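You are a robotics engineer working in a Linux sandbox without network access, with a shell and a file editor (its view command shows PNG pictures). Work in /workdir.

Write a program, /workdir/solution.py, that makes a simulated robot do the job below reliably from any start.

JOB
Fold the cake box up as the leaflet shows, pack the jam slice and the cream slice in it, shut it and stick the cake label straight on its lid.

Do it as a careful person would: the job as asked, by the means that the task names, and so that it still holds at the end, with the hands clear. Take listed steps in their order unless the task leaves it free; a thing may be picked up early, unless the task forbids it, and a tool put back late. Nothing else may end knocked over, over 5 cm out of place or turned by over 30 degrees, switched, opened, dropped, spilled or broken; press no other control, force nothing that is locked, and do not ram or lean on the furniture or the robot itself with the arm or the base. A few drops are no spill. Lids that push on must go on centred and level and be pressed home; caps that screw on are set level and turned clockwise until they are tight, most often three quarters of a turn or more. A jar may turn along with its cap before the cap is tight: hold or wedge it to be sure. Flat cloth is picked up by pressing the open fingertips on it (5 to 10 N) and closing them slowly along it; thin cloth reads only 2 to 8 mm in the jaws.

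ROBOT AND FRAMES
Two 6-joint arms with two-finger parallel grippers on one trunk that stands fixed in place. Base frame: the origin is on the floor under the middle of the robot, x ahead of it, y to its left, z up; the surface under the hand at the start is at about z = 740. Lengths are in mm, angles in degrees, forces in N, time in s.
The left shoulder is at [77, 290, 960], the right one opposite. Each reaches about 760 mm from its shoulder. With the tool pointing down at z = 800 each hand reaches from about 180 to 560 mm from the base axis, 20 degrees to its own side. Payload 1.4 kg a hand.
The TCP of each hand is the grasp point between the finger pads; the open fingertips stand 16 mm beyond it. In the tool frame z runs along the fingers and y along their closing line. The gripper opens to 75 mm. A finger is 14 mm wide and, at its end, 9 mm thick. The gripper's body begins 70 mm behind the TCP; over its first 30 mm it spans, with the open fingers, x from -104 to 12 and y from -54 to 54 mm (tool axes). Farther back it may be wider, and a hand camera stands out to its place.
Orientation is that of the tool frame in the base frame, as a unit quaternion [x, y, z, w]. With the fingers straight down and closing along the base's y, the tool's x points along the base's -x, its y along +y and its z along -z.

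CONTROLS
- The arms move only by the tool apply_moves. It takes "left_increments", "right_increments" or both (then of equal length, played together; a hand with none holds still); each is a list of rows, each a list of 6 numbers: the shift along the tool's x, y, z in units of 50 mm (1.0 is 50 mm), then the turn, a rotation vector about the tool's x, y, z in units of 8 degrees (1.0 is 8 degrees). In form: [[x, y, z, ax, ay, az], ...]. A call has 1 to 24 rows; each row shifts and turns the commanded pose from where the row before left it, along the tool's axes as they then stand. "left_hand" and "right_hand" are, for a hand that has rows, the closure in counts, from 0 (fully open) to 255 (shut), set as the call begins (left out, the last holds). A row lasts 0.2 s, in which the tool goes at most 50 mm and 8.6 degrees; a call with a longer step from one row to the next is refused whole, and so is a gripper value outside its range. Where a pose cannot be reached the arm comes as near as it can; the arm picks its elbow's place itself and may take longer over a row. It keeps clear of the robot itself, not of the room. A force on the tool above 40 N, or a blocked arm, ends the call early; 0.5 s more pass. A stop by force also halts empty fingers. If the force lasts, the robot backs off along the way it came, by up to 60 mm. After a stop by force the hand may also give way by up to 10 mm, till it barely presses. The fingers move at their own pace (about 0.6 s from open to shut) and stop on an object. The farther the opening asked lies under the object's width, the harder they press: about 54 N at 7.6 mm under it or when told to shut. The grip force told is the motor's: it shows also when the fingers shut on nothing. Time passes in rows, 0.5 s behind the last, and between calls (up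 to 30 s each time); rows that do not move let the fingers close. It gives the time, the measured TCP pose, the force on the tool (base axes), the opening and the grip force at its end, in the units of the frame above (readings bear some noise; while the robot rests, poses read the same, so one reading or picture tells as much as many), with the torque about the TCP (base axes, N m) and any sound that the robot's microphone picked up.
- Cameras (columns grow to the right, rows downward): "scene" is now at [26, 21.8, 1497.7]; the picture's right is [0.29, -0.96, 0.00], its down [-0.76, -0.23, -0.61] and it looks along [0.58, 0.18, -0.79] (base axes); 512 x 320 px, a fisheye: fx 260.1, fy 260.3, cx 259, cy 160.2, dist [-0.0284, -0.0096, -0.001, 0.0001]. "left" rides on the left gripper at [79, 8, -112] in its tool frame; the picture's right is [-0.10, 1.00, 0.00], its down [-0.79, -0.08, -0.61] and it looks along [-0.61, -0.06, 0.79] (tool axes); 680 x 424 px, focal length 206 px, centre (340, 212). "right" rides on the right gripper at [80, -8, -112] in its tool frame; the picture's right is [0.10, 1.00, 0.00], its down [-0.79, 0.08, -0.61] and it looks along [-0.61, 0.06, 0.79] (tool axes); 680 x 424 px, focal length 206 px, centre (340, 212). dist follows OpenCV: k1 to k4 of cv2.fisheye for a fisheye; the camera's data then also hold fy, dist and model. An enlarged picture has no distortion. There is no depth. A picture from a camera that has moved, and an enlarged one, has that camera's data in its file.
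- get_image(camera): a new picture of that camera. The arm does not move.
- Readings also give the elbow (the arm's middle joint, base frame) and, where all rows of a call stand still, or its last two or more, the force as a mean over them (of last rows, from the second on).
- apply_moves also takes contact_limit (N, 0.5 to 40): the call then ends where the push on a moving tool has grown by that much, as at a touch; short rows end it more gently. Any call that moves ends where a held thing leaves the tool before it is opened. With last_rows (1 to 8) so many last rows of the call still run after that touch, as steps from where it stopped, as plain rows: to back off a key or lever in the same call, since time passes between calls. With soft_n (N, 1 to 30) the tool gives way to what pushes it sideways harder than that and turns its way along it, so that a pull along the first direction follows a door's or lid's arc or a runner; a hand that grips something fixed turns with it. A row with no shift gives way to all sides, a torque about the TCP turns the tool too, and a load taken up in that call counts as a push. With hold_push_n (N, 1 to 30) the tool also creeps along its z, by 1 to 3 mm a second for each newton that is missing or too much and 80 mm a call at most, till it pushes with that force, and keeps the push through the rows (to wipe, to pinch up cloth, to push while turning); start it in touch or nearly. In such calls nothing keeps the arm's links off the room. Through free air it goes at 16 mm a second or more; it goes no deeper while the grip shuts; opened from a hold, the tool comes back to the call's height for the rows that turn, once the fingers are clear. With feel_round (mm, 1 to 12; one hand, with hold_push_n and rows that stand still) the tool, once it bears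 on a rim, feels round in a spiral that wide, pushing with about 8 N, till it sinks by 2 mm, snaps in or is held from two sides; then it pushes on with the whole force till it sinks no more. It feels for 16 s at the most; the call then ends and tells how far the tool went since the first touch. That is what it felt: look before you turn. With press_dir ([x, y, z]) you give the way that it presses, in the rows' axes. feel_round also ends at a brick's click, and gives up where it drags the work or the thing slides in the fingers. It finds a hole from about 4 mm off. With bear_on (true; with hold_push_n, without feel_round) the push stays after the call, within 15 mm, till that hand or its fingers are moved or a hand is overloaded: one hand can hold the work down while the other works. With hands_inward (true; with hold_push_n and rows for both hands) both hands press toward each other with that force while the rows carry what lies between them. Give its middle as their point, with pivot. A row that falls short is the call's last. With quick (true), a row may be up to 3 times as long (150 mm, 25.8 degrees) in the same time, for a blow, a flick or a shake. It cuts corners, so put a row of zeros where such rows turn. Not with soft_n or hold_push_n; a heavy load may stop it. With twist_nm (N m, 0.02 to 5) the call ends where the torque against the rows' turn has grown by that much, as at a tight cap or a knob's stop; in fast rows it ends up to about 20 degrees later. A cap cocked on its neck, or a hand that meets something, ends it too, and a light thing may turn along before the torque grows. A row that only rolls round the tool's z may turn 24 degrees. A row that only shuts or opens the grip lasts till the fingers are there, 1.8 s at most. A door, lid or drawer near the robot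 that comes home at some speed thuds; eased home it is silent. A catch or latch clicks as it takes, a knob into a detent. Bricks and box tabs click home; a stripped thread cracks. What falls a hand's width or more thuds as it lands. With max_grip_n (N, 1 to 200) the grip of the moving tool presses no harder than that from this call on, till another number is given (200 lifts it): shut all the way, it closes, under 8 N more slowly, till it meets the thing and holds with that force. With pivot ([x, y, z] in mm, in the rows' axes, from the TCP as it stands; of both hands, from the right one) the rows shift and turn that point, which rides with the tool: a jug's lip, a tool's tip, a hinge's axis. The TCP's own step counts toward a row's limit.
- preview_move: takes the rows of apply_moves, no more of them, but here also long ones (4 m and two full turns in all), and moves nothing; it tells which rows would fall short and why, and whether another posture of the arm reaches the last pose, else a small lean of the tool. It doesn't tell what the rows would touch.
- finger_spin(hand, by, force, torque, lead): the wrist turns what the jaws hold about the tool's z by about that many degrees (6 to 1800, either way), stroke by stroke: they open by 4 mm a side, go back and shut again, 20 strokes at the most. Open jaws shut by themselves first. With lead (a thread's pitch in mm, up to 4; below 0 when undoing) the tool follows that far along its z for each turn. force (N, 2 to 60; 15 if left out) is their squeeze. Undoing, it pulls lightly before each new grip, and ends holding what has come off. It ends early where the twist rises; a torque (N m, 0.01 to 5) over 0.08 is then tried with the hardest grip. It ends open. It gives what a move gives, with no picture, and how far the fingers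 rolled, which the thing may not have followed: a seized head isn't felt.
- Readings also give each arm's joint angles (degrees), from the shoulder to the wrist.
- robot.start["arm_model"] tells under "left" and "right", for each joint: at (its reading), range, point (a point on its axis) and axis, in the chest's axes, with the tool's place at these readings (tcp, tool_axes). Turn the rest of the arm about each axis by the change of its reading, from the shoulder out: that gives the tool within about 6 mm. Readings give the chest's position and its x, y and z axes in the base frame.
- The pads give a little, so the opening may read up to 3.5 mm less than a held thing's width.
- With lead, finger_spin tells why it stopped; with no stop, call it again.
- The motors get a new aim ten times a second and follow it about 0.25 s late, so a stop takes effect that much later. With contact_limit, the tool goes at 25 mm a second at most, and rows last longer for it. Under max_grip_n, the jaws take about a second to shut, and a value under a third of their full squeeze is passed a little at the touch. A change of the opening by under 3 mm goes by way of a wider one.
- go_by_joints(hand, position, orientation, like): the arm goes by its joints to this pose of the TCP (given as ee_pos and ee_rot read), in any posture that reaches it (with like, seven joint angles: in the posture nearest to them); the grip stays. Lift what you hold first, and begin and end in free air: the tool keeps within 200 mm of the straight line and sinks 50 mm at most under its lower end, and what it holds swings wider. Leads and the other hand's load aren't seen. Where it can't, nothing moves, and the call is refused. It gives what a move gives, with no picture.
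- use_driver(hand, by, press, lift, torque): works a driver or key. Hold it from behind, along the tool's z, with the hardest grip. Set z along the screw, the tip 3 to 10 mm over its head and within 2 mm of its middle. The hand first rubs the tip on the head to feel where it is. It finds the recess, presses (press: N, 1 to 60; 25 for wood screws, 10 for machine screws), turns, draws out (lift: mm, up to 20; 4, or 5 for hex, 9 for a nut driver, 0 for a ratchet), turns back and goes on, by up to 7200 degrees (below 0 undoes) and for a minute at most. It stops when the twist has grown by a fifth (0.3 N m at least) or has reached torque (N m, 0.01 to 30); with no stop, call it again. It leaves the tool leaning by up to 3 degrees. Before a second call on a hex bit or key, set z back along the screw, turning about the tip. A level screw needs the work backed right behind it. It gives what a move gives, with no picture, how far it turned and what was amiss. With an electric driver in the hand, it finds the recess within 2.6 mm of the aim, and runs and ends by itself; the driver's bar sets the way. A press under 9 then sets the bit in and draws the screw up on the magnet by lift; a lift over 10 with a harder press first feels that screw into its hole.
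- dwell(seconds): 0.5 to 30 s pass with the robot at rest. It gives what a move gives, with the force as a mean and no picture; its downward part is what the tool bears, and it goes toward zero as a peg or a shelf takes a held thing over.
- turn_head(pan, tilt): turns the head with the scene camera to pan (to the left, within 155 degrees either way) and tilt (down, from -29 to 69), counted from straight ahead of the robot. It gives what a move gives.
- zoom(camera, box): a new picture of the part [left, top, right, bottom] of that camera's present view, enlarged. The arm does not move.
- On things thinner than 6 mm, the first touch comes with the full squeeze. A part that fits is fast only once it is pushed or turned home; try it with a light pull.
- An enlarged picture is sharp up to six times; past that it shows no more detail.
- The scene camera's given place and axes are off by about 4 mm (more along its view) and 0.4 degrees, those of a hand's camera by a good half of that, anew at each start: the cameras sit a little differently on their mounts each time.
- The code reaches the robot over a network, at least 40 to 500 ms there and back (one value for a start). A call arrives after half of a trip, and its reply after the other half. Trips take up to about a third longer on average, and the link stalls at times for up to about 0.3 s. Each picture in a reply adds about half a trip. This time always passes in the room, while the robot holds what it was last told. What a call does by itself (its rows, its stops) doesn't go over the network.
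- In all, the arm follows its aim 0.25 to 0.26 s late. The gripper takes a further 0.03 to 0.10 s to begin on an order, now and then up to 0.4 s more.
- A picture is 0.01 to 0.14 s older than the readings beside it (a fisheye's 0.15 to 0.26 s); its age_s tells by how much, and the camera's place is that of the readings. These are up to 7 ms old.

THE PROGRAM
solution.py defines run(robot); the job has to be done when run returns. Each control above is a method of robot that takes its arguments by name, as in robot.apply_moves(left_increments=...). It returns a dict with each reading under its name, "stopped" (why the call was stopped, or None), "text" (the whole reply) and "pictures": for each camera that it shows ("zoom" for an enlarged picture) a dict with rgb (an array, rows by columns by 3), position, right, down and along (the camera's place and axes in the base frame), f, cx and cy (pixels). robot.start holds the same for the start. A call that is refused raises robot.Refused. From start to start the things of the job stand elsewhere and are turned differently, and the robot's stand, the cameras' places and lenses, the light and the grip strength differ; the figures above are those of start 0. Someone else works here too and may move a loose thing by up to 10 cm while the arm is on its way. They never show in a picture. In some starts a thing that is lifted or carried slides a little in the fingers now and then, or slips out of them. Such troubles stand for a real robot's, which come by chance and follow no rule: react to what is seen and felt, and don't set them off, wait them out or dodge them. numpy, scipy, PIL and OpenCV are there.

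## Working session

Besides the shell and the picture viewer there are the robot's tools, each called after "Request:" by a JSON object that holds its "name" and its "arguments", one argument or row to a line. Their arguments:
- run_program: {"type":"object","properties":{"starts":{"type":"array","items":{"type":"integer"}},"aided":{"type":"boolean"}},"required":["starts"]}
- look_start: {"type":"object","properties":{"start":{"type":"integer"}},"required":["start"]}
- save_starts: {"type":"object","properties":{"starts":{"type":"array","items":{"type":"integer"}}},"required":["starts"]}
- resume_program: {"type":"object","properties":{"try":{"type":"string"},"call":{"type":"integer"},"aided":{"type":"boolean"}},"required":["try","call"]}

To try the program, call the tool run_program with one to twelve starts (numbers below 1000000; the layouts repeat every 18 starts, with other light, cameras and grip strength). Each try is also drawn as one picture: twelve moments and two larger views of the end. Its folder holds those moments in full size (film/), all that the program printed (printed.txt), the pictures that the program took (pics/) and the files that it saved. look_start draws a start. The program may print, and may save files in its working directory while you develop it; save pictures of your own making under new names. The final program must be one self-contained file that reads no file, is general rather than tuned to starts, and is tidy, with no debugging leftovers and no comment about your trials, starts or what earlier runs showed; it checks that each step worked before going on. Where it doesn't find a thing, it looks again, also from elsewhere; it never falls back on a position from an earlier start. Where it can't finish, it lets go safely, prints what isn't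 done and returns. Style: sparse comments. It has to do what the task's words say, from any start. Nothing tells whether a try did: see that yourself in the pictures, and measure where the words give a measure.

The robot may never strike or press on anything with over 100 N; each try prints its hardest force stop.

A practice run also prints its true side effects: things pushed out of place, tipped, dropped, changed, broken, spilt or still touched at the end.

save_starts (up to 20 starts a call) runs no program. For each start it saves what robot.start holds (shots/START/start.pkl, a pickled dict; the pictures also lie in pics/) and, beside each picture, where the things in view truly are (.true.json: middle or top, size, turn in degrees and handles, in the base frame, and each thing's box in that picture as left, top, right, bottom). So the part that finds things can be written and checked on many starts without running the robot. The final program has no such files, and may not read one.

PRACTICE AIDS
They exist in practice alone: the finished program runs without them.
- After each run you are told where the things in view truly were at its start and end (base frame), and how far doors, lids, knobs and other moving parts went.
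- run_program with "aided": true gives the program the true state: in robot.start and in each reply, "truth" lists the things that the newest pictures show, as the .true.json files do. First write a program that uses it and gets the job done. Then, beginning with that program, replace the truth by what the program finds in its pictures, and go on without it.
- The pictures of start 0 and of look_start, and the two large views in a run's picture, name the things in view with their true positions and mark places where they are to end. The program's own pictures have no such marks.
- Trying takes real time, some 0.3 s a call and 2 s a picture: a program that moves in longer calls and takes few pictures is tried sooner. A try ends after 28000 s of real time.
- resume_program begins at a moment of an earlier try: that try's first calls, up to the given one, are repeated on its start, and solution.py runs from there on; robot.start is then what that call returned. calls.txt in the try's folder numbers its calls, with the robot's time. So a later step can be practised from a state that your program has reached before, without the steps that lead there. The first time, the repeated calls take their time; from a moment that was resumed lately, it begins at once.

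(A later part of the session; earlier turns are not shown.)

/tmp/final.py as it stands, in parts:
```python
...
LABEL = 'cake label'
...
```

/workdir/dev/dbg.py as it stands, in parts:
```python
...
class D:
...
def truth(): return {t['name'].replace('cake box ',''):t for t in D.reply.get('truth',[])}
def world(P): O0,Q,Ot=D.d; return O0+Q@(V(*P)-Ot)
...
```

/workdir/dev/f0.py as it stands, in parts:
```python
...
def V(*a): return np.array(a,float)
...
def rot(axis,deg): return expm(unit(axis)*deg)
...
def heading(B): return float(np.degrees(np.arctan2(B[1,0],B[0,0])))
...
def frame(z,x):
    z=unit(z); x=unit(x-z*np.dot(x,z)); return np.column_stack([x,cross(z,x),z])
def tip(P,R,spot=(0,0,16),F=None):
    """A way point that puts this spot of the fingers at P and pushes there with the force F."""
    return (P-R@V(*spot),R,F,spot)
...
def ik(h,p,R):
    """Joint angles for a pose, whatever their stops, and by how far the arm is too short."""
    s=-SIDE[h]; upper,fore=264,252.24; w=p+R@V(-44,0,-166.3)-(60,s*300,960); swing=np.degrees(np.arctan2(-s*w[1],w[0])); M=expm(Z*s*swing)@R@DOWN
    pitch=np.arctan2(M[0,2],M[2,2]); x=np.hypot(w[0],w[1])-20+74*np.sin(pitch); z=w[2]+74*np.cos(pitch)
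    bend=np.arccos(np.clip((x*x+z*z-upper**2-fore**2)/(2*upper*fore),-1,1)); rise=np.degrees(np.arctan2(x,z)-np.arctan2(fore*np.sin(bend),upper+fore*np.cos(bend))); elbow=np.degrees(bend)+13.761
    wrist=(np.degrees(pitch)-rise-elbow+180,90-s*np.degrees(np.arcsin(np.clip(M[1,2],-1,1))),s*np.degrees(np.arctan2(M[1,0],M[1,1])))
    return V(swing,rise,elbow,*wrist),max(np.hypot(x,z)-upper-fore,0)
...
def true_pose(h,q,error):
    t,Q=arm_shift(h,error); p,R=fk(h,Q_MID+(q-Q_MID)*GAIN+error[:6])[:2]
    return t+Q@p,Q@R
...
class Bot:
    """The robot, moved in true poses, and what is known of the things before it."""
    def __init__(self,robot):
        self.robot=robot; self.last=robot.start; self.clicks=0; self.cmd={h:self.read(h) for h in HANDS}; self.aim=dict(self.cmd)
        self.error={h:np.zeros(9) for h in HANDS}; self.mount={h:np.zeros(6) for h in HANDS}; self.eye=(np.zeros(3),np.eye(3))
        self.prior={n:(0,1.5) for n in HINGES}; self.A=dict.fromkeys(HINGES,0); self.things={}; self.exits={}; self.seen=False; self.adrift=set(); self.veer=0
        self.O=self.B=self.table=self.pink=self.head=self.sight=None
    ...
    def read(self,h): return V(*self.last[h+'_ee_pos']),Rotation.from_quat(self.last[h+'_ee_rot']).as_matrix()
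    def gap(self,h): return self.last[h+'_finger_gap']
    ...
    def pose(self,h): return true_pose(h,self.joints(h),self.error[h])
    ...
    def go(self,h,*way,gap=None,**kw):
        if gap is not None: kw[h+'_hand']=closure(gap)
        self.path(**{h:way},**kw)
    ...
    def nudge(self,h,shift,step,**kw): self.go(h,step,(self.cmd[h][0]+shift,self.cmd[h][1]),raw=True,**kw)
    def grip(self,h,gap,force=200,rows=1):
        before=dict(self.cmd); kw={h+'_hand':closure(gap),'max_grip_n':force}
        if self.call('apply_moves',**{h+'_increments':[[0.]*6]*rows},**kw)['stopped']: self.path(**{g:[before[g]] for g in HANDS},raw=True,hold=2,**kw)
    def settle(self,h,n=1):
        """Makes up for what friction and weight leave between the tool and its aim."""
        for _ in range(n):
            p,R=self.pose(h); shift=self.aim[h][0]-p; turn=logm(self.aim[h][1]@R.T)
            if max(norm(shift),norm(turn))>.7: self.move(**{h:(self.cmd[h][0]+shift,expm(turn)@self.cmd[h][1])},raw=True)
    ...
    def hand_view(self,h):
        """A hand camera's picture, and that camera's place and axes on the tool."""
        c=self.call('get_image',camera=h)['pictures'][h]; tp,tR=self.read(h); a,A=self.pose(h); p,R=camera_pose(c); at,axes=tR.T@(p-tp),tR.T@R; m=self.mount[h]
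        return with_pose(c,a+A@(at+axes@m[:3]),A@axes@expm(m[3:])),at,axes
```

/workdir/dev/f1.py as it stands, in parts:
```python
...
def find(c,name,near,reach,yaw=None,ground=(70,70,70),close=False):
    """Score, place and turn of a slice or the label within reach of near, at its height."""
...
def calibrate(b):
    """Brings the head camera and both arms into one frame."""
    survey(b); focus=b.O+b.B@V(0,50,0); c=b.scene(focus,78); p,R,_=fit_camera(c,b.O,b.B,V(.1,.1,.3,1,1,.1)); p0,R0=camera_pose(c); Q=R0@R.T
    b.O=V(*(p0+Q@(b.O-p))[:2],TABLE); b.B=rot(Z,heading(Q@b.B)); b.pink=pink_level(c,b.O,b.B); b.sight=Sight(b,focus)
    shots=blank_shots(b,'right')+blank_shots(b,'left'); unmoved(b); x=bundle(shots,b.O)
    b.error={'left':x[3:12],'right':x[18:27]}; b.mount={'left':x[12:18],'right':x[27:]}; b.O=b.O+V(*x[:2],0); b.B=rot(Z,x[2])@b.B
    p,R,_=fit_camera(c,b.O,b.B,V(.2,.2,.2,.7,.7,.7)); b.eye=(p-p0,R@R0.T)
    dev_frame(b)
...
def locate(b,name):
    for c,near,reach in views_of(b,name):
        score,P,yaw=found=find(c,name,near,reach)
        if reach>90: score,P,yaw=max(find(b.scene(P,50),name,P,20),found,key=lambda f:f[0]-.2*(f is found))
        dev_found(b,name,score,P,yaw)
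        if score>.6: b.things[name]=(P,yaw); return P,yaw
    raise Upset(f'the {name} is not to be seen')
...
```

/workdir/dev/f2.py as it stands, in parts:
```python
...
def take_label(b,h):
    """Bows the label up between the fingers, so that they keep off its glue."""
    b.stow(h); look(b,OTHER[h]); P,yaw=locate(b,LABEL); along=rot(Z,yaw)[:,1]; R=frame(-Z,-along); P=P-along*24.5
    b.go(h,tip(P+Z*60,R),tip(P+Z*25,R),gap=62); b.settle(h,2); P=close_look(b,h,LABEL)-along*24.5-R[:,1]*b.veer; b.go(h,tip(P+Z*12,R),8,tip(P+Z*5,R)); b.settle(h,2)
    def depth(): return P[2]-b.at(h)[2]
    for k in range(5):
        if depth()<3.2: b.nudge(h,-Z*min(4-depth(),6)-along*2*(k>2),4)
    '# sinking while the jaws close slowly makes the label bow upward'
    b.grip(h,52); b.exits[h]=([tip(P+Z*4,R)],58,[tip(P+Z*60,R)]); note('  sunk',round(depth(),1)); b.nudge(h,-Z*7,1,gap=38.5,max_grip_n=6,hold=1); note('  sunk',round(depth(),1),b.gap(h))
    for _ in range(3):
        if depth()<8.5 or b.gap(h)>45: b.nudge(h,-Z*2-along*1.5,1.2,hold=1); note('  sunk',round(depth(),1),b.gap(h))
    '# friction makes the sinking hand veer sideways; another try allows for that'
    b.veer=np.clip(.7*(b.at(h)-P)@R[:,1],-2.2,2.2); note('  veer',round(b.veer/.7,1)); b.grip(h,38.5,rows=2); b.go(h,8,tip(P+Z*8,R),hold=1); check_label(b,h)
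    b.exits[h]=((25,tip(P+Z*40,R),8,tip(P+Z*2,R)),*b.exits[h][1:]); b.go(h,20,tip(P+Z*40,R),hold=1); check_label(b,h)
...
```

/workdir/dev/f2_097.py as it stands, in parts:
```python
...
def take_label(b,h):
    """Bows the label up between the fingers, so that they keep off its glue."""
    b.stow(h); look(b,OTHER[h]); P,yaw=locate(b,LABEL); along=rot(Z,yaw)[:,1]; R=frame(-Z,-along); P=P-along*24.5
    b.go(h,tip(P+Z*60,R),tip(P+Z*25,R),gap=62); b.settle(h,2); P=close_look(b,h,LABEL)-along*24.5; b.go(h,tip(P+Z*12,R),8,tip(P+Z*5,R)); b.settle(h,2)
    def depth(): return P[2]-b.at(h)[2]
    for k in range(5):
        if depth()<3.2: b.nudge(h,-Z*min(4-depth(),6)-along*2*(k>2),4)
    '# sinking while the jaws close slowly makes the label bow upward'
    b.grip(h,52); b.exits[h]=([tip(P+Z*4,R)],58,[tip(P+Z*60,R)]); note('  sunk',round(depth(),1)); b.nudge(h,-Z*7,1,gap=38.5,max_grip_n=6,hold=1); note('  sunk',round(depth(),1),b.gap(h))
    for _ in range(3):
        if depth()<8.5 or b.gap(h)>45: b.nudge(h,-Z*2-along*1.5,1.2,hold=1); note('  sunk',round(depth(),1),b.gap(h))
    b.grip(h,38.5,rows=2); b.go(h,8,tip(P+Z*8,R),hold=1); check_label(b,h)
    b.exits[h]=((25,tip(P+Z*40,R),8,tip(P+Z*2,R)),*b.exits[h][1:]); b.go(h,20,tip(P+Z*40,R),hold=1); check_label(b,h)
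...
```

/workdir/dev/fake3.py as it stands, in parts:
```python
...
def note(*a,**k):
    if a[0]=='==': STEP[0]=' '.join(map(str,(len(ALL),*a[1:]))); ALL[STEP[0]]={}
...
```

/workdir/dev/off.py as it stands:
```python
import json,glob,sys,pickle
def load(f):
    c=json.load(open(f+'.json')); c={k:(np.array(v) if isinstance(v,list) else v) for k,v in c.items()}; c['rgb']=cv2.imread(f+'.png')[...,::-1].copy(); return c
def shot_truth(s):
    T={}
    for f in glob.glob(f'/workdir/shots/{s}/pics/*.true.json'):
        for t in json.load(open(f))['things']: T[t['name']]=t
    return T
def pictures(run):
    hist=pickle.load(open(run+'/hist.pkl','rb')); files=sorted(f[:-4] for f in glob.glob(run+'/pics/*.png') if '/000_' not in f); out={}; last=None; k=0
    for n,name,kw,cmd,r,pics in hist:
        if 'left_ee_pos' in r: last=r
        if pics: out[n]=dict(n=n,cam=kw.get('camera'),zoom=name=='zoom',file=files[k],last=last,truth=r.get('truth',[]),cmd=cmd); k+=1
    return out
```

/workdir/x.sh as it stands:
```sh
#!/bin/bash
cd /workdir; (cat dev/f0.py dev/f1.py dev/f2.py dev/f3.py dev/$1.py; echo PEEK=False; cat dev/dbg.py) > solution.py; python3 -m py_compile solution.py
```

```bash
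cd /workdir; for f in runs/098_start*/log.txt; do awk -v F=$(echo $f | cut -d/ -f2) '/ erect /{t=$0} / down fw/{print F, t, "##", $0}' $f; done | sed -E 's/[0-9]+ [0-9]+ (erect|down)//g; s/fw=[0-9?]+//g; s/\| [-0-9]+ [-0-9]+ [-0-9.]+//g; s/[lr][fb]e=//g; s/ +/ /g' | cut -c1-150;  grep -c "pinch" runs/098_start*/log.txt | cut -d: -f2 | tr '\n' ' '
```

```text
098_start106 0.0 bw=61 91 91 row=89 rwt=74 riw=2 1 [87 -3 42] [ 2 -1 -1] ## bw=63 90 89 row=89 rwt=93 riw=48 [86 -9 4] [ 6 -5 -9]
098_start106 0.5 bw=83? 92 92 low=88 lwt=70 liw=4 [-90 -4 44] [ 1 0 -3] ## bw=83? 89 89 low=89 lwt=96 liw=48 [-89 -10 3] [ 1 2 -9]
098_start113 0.0 bw=70 92 91 row=89 rwt=74 riw=1 1 [88 -2 42] [ 2 -2 1] ## bw=70 92 89 row=88 rwt=84 riw=59 1 [89 -8 4] [ 0 0 -10]
098_start113 0.5 bw=82? 91 93 low=87 lwt=71 liw=6 [-91 -4 41] [ 1 2 -1] ## bw=82? 91 92 low=90 lwt=92 liw=48 [-88 -7 3] [-1 -1 -8]
098_start122 0.7 bw=62? 92 92 row=87 rwt=78 riw=2 [89 -6 43] [-2 2 -2] ## bw=64 89 89 row=88 rwt=93 riw=49 [88 -8 3] [-4 4 -8]
098_start122 0.3 bw=83? 93 93 low=87 lwt=69 liw=7 [-90 -2 45] [ 1 -2 -3] ## bw=83? 89 89 low=89 lwt=98 liw=44 [-88 -10 1] [ 1 1 -8]
098_start206 0.1 bw=68 92 91 row=90 rwt=75 riw=3 [89 -5 40] [1 1 1] ## bw=68 89 89 row=88 rwt=89 riw=58 [ 92 -10 3] [ -3 4 -10]
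098_start206 0.3 bw=82? 91 92 low=86 lwt=72 liw=3 [-89 -5 42] [-1 1 -2] ## bw=82? 90 89 low=88 lwt=94 liw=48 [-88 -8 2] [-1 -3 -8]
098_start213 0.9 bw=58? 93 92 row=89 rwt=71 riw=6 [90 -5 43] [-1 3 -2] ## bw=60 89 89 row=88 rwt=92 riw=50 [ 90 -10 3] [-2 3 -9]
098_start213 0.5 bw=82? 93 94 low=88 lwt=73 liw=2 [-89 -2 43] [ 0 -1 0] ## bw=82? 90 89 low=89 lwt=93 liw=53 [-89 -9 3] [ 2 2 -9]
098_start214 0.0 bw=64 92 91 row=88 rwt=71 riw=5 [88 -5 41] [ 2 -1 -1] ## bw=65 92 90 row=89 rwt=93 riw=48 [85 -8 3] [ 1 0 -9]
098_start214 0.5 bw=82? 92 93 low=89 lwt=71 liw=6 [-90 -3 43] [ 1 -2 -1] ## bw=82? 92 90 low=89 lwt=94 liw=48 [-88 -9 2] [ 1 0 -8]
098_start216 0.5 bw=65 92 92 row=87 rwt=77 riw=-0 1 [91 -2 42] [-1 -3 0] ## bw=66 92 90 row=89 rwt=92 riw=49 [88 -5 3] [ 0 -2 -9]
098_start216 0.2 bw=82? 91 93 low=87 lwt=72 liw=5 [-88 -5 43] [-1 0 -3] ## bw=82? 90 89 low=89 lwt=93 liw=51 [-89 -9 3] [ 0 1 -8]
098_start217 0.3 bw=72? 92 93 row=87 rwt=72 riw=3 [89 -2 42] [ 1 -2 0] ## bw=72 93 89 row=88 rwt=79 riw=64 [ 86 -10 4] [ 0 3 -10]
098_start217 0.3 bw=82? 92 94 low=88 lwt=70 liw=9 [-89 -6 43] [ 1 6 -3] ## bw=82? 90 89 low=89 lwt=94 liw=51 [-90 -7 2] [ 3 3 -8]
098_start221 0.3 bw=73 93 91 row=88 rwt=72 riw=0 [90 -4 41] [-1 1 2] ## bw=72 93 89 row=88 rwt=78 riw=66 [ 89 -10 3] [ 0 1 -10]
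098_start221 0.1 bw=82? 91 93 low=88 lwt=72 liw=5 [-89 -6 43] [ 0 4 -5] ## bw=82? 89 89 low=89 lwt=94 liw=50 [-89 -9 3] [ 0 1 -9]
098_start222 0.3 bw=64 93 91 row=88 rwt=76 riw=3 [90 -3 41] [0 4 0] ## bw=64 93 92 row=90 rwt=92 riw=48 [87 -8 4] [-1 2 -9]
098_start222 0.4 bw=82? 92 93 low=86 lwt=77 liw=1 [-89 -3 44] [ 0 -2 -2] ## bw=82? 90 89 low=88 lwt=94 liw=50 [-89 -9 3] [ 0 1 -9]
098_start33 0.4 bw=61 92 91 row=87 rwt=74 riw=2 [91 -5 41] [-1 -1 1] ## bw=63 89 89 row=88 rwt=93 riw=52 [89 -9 4] [ -2 2 -10]
098_start33 0.1 bw=83? 92 93 low=89 lwt=73 liw=4 [-90 -4 41] [0 2 0] ## bw=83? 89 89 low=89 lwt=96 liw=49 [-90 -10 2] [ 0 0 -8]
098_start51 0.6 bw=57? 92 90 row=86 rwt=72 riw=4 [90 -6 42] [-1 2 -2] ## bw=59 89 89 row=88 rwt=92 riw=51 [ 90 -10 4] [ -4 4 -10]
098_start51 0.5 bw=82? 92 92 low=89 lwt=74 liw=3 [-89 -4 44] [ 0 0 -2] ## bw=82? 91 89 low=88 lwt=92 liw=52 [-88 -10 3] [ 2 3 -9]
1 2 2 2 2 2 3 2 2 2 1 2 
```

```bash
cd /workdir; cat > dev/lq.py <<'E'
import re,sys,glob,os
src=open('/workdir/dev/f0.py').read()+open('/workdir/dev/f1.py').read(); exec(src); exec(open('/workdir/dev/off.py').read())
np.set_printoptions(precision=1,suppress=True,linewidth=200)
h='right'; run='/workdir/runs/'+sys.argv[1]; marks,error,M=pickle.load(open(run+'/marks.pkl','rb')); H=pickle.load(open(run+'/hist.pkl','rb')); O0,Q,Ot=M['d']
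for n,name,kw,cmd,r,p in H:
    if not int(sys.argv[2])<=n<=int(sys.argv[3]): continue
    t=[x for x in r.get('truth',[]) if x['name']==LABEL]
    if t and 'P' not in dir(): P=O0+Q@(V(*t[0]['centre'])-Ot); B=rot(Z,t[0]['yaw']+heading(Q))
    if name!='apply_moves': print(n,name); continue
    b=Bot.__new__(Bot); b.last=r; b.cmd=cmd; b.error=error; a,A=b.pose(h); qc=ik(h,*cmd[h])[0]; q=ik(h,*b.read(h))[0]; ac,Ac=true_pose(h,qc,error[h])
    print(n,len(kw['right_increments']),'cmd',(ac+Ac[:,2]*16-P)@B,'tip',(a+A[:,2]*16-P)@B,'lean',(A[:,2]@B)[:2]*57.3,'qc',qc,'lag',qc-q,r['right_finger_gap'],t and t[0]['centre'][2],'STOP' if r['stopped'] else '')
E
python3 dev/lq.py 098_start213 503 515; python3 dev/lq.py 098_start213 524 536;  python3 dev/lq.py 098_start51 552 565
```

```text
503 8 cmd [  0.  -24.4  25. ] tip [  4.  -27.2  28.6] lean [2.2 3.6] qc [-18.7  62.1  38.5  75.5  91.2 -31.9] lag [ 0.5  0.4  0.2 -0.3  0.3  0.2] 61.7 815.0 
504 1 cmd [ -3.8 -21.6  21.3] tip [ -2.  -23.1  22.4] lean [2.4 3.3] qc [-18.   62.5  38.6  75.2  91.6 -31.6] lag [ 0.2  0.7 -1.1  0.6  0.2  0.4] 61.7 815.0 
505 1 cmd [ -1.8 -22.8  24. ] tip [  0.2 -22.9  25.9] lean [2.4 3.4] qc [-18.3  62.9  37.3  76.2  91.5 -31.5] lag [ 0.2  0.5 -0.4  0.3  0.2  0.3] 61.7 815.0 
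506 get_image
507 2 cmd [  0.4 -21.7   5. ] tip [  1.  -19.5   6.8] lean [1.5 2.1] qc [-18.6  68.   31.7  78.4  91.1 -31.8] lag [-0.1  0.1  0.2  0.2 -0.  -0. ] 61.7 815.0 
508 1 cmd [ -0.1 -24.    3.2] tip [  1.1 -21.8   5.7] lean [1.  1.6] qc [-18.7  68.2  31.9  78.6  91.1 -31.8] lag [ 0.  -0.4  1.4 -0.5  0.1  0.1] 61.7 815.0 
509 1 cmd [ -0.8 -24.    2.4] tip [ -2.3 -23.3   1.6] lean [0.6 1. ] qc [-18.6  67.7  33.   77.9  91.3 -31.7] lag [-0.1 -0.9  1.5 -1.   0.3  0.2] 61.7 815.0 
510 2 cmd [ -0.8 -24.1  -3.2] tip [ -0.9 -24.4  -3.6] lean [0.5 0.9] qc [-18.6  67.6  34.6  76.4  91.3 -31.7] lag [ 0.1 -1.   1.9 -1.3  0.2  0.2] 61.7 815.0 
511 1 cmd [ -0.8 -24.1  -3.2] tip [ -1.2 -24.3  -5. ] lean [0.5 0.9] qc [-18.6  67.6  34.6  76.4  91.3 -31.7] lag [ 0.  -1.   1.5 -0.9  0.2  0.2] 51.7 815.0 
512 9 cmd [ -0.7 -24.1 -10.2] tip [ -3.4 -23.6 -10.4] lean [0.1 1.2] qc [-18.6  67.5  36.3  74.8  91.3 -31.7] lag [ 0.  -0.7  1.3 -1.   0.7 -0.2] 38.1 807.0 
513 2 cmd [ -0.7 -24.1 -10.2] tip [ -3.3 -23.6 -10.4] lean [0.2 1.3] qc [-18.6  67.5  36.3  74.8  91.3 -31.7] lag [ 0.  -0.3  0.6 -0.5  0.7 -0.2] 38.1 807.0 
514 4 cmd [  0.4 -21.7   8. ] tip [ -2.1 -22.1   6.7] lean [0.5 1.4] qc [-18.6  68.2  30.7  79.2  91.1 -31.8] lag [-0.  -0.7  1.2 -1.   0.4 -0.4] 38.1 818.0 
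515 get_image
524 1 cmd [ -2.1 -24.2  23.5] tip [  0.5 -25.2  23.4] lean [2.1 3.1] qc [-18.4  61.7  39.6  74.8  91.5 -31.5] lag [ 0.3 -0.7  1.4 -0.8  0.3  0.1] 61.8 815.0 
525 1 cmd [ -2.8 -23.4  25.1] tip [ -1.3 -24.8  22.1] lean [2.2 3. ] qc [-18.3  61.4  40.   74.6  91.6 -31.5] lag [ 0.2 -0.9  1.1 -0.6  0.3 -0.1] 61.8 815.0 
526 get_image
527 2 cmd [  0.9 -21.2   5. ] tip [  2.5 -20.9   6.1] lean [1.1 1.7] qc [-18.6  68.6  30.5  79.   91.1 -31.5] lag [ 0.1 -0.8  1.8 -0.9  0.1 -0. ] 61.8 815.0 
528 1 cmd [ -0.8 -21.5   3.9] tip [  0.4 -20.7   3.5] lean [1.1 1.5] qc [-18.5  67.9  32.2  78.   91.2 -31.6] lag [ 0.1 -1.2  2.3 -1.1  0.  -0.1] 61.8 815.0 
529 1 cmd [ -0.3 -22.    5.3] tip [  0.5 -21.6   3. ] lean [1.  1.4] qc [-18.6  67.5  32.8  77.8  91.2 -31.6] lag [ 0.1 -1.7  2.8 -1.4  0.  -0.1] 61.8 815.0 
530 2 cmd [ -0.3 -22.   -0.7] tip [ -0.4 -23.8  -4.4] lean [0.7 0.8] qc [-18.6  67.3  34.5  76.3  91.2 -31.6] lag [ 0.1 -1.8  2.6 -1.8  0.  -0.1] 61.8 815.0 
531 1 cmd [ -0.3 -22.   -0.7] tip [ -0.1 -22.4  -1.6] lean [1.1 1.5] qc [-18.6  67.3  34.5  76.3  91.2 -31.6] lag [ 0.  -0.5  0.7 -0.4 -0.  -0.2] 52.1 815.0 
532 9 cmd [ -5.7 -25.7  -8.1] tip [ -5.7 -25.7  -8.1] lean [-0.   0.6] qc [-18.4  67.7  35.4  76.4  90.7 -31.4] lag [0. 0. 0. 0. 0. 0.] 37.8 813.0 STOP
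533 1 cmd [ -0.3 -22.1  -7.6] tip [ -4.3 -23.7  -9.3] lean [0.6 1.1] qc [-18.6  67.2  36.2  74.6  91.2 -31.6] lag [-0.1 -0.1 -0.2 -0.4  0.2 -0.2] 37.9 811.0 
534 2 cmd [ -0.3 -22.1  -7.6] tip [ -4.  -24.2  -9.8] lean [0.5 1.1] qc [-18.6  67.2  36.2  74.6  91.2 -31.6] lag [-0.1 -0.1 -0.4 -0.4  0.3 -0.1] 37.9 811.0 
535 3 cmd [  0.9 -21.2   8. ] tip [  0.8 -20.6   4.5] lean [1.8 3.1] qc [-18.6  63.5  39.8  72.8  91.2 -31.5] lag [ 0.1 -1.1  1.3 -0.6  0.4  0.2] 37.8 821.0 
536 get_image
552 1 cmd [ -0.6 -25.   22.6] tip [ -1.5 -23.6  25.2] lean [1.2 1.1] qc [-18.7  65.1  33.7  79.7  91.1 -36.4] lag [-0.1 -0.7  1.9 -1.2 -0.  -0.2] 62.0 815.0 
553 1 cmd [ -0.1 -25.7  22.5] tip [ -1.6 -26.6  20.5] lean [0.9 1.2] qc [-18.8  63.9  36.   78.2  91.  -36.5] lag [-0.  -0.5  0.4 -0.4  0.  -0.3] 62.0 815.0 
554 get_image
555 2 cmd [  0.9 -21.1   5. ] tip [  2.7 -20.9  10.4] lean [1.5 1.9] qc [-18.6  66.   36.   76.2  91.  -36.2] lag [ 0.1  0.2  0.9 -0.6  0.   0. ] 62.0 815.0 
556 1 cmd [ -0.8 -21.3  -0.4] tip [  0.5 -23.5  -0.3] lean [0.9 1. ] qc [-18.4  66.2  36.8  75.5  91.1 -36.2] lag [ 0.2 -0.1  0.2 -0.2  0.1 -0.1] 62.0 815.0 
557 1 cmd [ -0.4 -18.9   4.9] tip [  2.9 -19.4   5.6] lean [1.6 2. ] qc [-18.3  65.9  36.2  75.9  91.1 -36.3] lag [ 0.3 -0.2  0.5 -0.   0.2  0. ] 62.0 815.0 
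558 2 cmd [ -0.4 -18.9  -1.1] tip [  0.5 -21.3  -3.6] lean [1.1 1.4] qc [-18.3  65.8  37.6  74.5  91.1 -36.3] lag [ 0.2 -0.4  0.2 -0.2  0.2  0. ] 62.0 815.0 
559 1 cmd [ -0.4 -18.9  -1.1] tip [ -0.  -20.6  -5.3] lean [1.4 1.4] qc [-18.3  65.8  37.6  74.5  91.1 -36.3] lag [ 0.1 -0.1 -0.7  0.6 -0.1 -0.2] 52.2 815.0 
560 9 cmd [ -0.3 -19.   -8.1] tip [  0.3 -21.1  -9.3] lean [1.1 1.4] qc [-18.3  65.9  39.2  72.9  91.1 -36.3] lag [ 0.2 -0.5  0.6 -0.6  0.2  0. ] 38.7 825.0 
561 2 cmd [ -0.3 -19.   -8.1] tip [  0.3 -21.1  -9.3] lean [1.1 1.4] qc [-18.3  65.9  39.2  72.9  91.1 -36.3] lag [ 0.2 -0.5  0.6 -0.6  0.2  0. ] 38.7 825.0 
562 4 cmd [  0.9 -21.1   8. ] tip [  0.3 -21.6   1.8] lean [1.1 1.3] qc [-18.6  66.   35.2  76.9  91.  -36.2] lag [-0.  -0.  -1.4  1.1  0.   0.2] 38.7 836.0 
563 get_image
564 3 cmd [  0.9 -21.1  40. ] tip [  1.1 -21.1  36.6] lean [2.5 3. ] qc [-18.6  62.3  35.   78.9  91.1 -36.2] lag [ 0.  -0.2 -0.5  0.4  0.1  0.2] 38.7 872.0 
565 get_image
```

```bash
cd /workdir; python3 - <<'E'
import glob,re,collections
for f in sorted(glob.glob('runs/095_start*/log.txt')):
    L=[l.split() for l in open(f) if l.startswith('T ')]
    S=collections.defaultdict(list)
    for l in L:
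        if len(l)>9: S[l[1]].append((int(l[8]),float(l[4]),float(l[5]),float(l[3])))
    print(f[5:17],len(L),*[f"{k}:{sum(x[0]<=-8 for x in v)}/{len(v)} "+' '.join(f'({x[0]} d{x[1]} {x[2]} a{x[3]})' for x in v if x[0]>-8)[:110] for k,v in sorted(S.items())],sep=' | ')
E
grep -h "^T" runs/095_start209/log.txt | head -12
```

```text
095_start103 | 22 | A:5/5  | B:6/6  | C:6/6  | D:5/5 
095_start106 | 47 | A:12/12  | B:8/12 (-4 d3.6 9.8 a-1.9) (-3 d3.9 10.2 a0.0) (14 d3.9 10.4 a-0.7) (-3 d4.8 7.9 a4.7) | C:11/12 (16 d4.0 10.4 a-2.1) | D:11/11 
095_start117 | 72 | A:4/18 (16 d4.3 7.7 a17.3) (14 d4.3 9.1 a16.7) (17 d4.1 9.6 a16.7) (16 d4.2 8.7 a16.2) (16 d3.8 8.6 a42.4) (17 d-0.1  | B:5/18 (15 d4.4 9.4 a16.5) (15 d3.3 9.7 a16.9) (16 d4.5 10.3 a16.6) (14 d4.3 10.1 a16.1) (15 d0.3 1.8 a13.6) (15 d0.1 | C:3/18 (16 d4.1 9.9 a-1.6) (5 d3.5 10.1 a-1.0) (16 d4.8 11.2 a16.7) (14 d4.4 10.8 a16.5) (7 d4.7 11.0 a16.7) (16 d4.4 | D:4/18 (17 d6.6 10.7 a17.6) (16 d7.4 11.1 a16.7) (8 d7.6 10.5 a16.6) (16 d6.5 10.1 a16.8) (1 d6.4 10.7 a16.8) (16 d0.
095_start203 | 20 | A:5/5  | B:5/5  | C:5/5  | D:5/5 
095_start204 | 1 | C:1/1 
095_start206 | 14 | A:3/3  | B:3/3  | C:4/4  | D:4/4 
095_start209 | 48 | A:11/12 (-4 d3.9 6.4 a5.2) | B:10/12 (-2 d3.7 10.4 a-4.0) (14 d3.9 10.1 a-1.9) | C:8/12 (-1 d4.2 10.6 a3.1) (14 d4.2 10.1 a-0.6) (11 d3.3 10.7 a-0.6) (6 d5.8 9.2 a1.9) | D:11/12 (-5 d-0.2 1.0 a-0.5)
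T D 46 0.0 6.1 10.4 -29 4 -25 9 856.0 -85.0
T A 69 5.1 5.2 11.4 -30 3 -20 4 850.0 -84.0
T B 89 1.1 4.1 10.2 -32 2 -22 11 852.0 -86.0
T C 112 3.1 4.2 10.6 -28 2 -1 37 830.0 -84.0
T D 137 -0.5 -0.2 1.0 -34 0 -5 43 834.0 -71.0
T A 158 11.3 4.4 10.2 -36 1 -21 12 848.0 -87.0
T B 179 -3.9 3.7 10.6 -28 2 -20 14 848.0 -84.0
T C 201 -2.5 3.8 10.4 -27 2 -32 28 859.0 -89.0
T D 220 -2.9 5.8 9.4 -26 1 -18 13 845.0 -91.0
T A 240 -3.8 4.8 10.6 -26 1 -19 7 847.0 -86.0
T B 260 -2.1 4.2 10.6 -28 3 -15 4 842.0 -85.0
T C 283 -0.6 4.2 10.1 -25 -5 14 0 815.0 -85.0
```

```bash
cd /workdir; python3 - <<'E'
def sub(f,a,b):
    s=open(f).read(); assert s.count(a)==1,(a,s.count(a)); open(f,'w').write(s.replace(a,b))
f='dev/f2.py'
sub(f,"-along*24.5-R[:,1]*b.veer;","-along*24.5;")
sub(f,"""    '# friction makes the sinking hand veer sideways; another try allows for that'
    b.veer=np.clip(.7*(b.at(h)-P)@R[:,1],-2.2,2.2); note('  veer',round(b.veer/.7,1)); b.grip""","    b.grip")
sub('dev/f0.py',"; self.veer=0","")
E
cat > dev/e66.py <<'E'
FIRST,SINK,STEP=7,4,.6
def lab(b,h='right'):
    t=truth().get(LABEL)
    if not t: return None
    p,R=b.pose(h); return [*np.round((world(t['centre'])-p-R[:,2]*16)@R).astype(int).tolist(),t['tilt'],t['centre'][2],t['yaw']]
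def pick(b,h):
    off=24.5; P,yaw=b.things[LABEL]; along=rot(Z,yaw)[:,1]; R=frame(-Z,-along); P=P-along*off
    b.go(h,tip(P+Z*25,R),gap=62,max_grip_n=200); b.settle(h,2); s,Q,turn=find(b.hand_view(h)[0],LABEL,b.things[LABEL][0],25,yaw)
    if s<.5: return None
    if not hasattr(b,'home'): b.home=Q; b.yaw=yaw
    at=((Q-b.home)@rot(Z,b.yaw))[1]
    if at>8: return None
    b.things[LABEL]=(Q,turn); along=rot(Z,turn)[:,1]; R=frame(-Z,-along); P=Q-along*(off+max(at-1,0))
    b.go(h,tip(P+Z*12,R),8,tip(P+Z*5,R)); b.settle(h,2)
    def depth(): return P[2]-b.at(h)[2]
    def sink():
        for k in range(5):
            if depth()<FIRST-.8: b.nudge(h,-Z*min(FIRST-depth(),6)-along*2*(k>2),4)
    sink(); b.grip(h,52); sink(); d0=depth(); y0=(b.at(h)-P)@R[:,1]
    b.nudge(h,-Z*SINK,STEP,gap=38.5,max_grip_n=6,hold=1); d1=depth(); y1=(b.at(h)-P)@R[:,1]
    for _ in range(3):
        if depth()<8.5 or b.gap(h)>45: b.nudge(h,-Z*2-along*1.5,1.2,hold=1)
    d=depth(); b.grip(h,38.3,rows=2); b.go(h,8,tip(P+Z*8,R),20,tip(P+Z*20,R),hold=1); b.hand_view(h); x=lab(b); n=D.n
    Rh=frame(-Z,-rot(Z,b.yaw)[:,1]); P=b.home+Rh@R.T@(P-Q)+along*getattr(b,'fix',0); R=Rh; b.go(h,8,tip(P+Z*1,R),hold=1)
    for g in(43,46.5,50,58): b.grip(h,g,rows=2)
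    b.fix=np.clip(getattr(b,'fix',0)-.4*at,-5,5); b.go(h,10,tip(P+Z*25,R)); print('T',n,'at',round(at,1),'d',round(d0,1),round(d1,1),round(d,1),'y',round(y0,1),round(y1,1),*(x or['?'])); return True
def run(robot):
    b=Bot(robot); calibrate(b); P,yaw=locate(b,LABEL); h='right'; b.go(h,tip(P+Z*70,frame(-Z,-rot(Z,yaw)[:,1])))
    for n in range(7):
        if not pick(b,h): print('LOST',D.n,lab(b)); return
E
./x.sh e66
```

```text
(no output)
```

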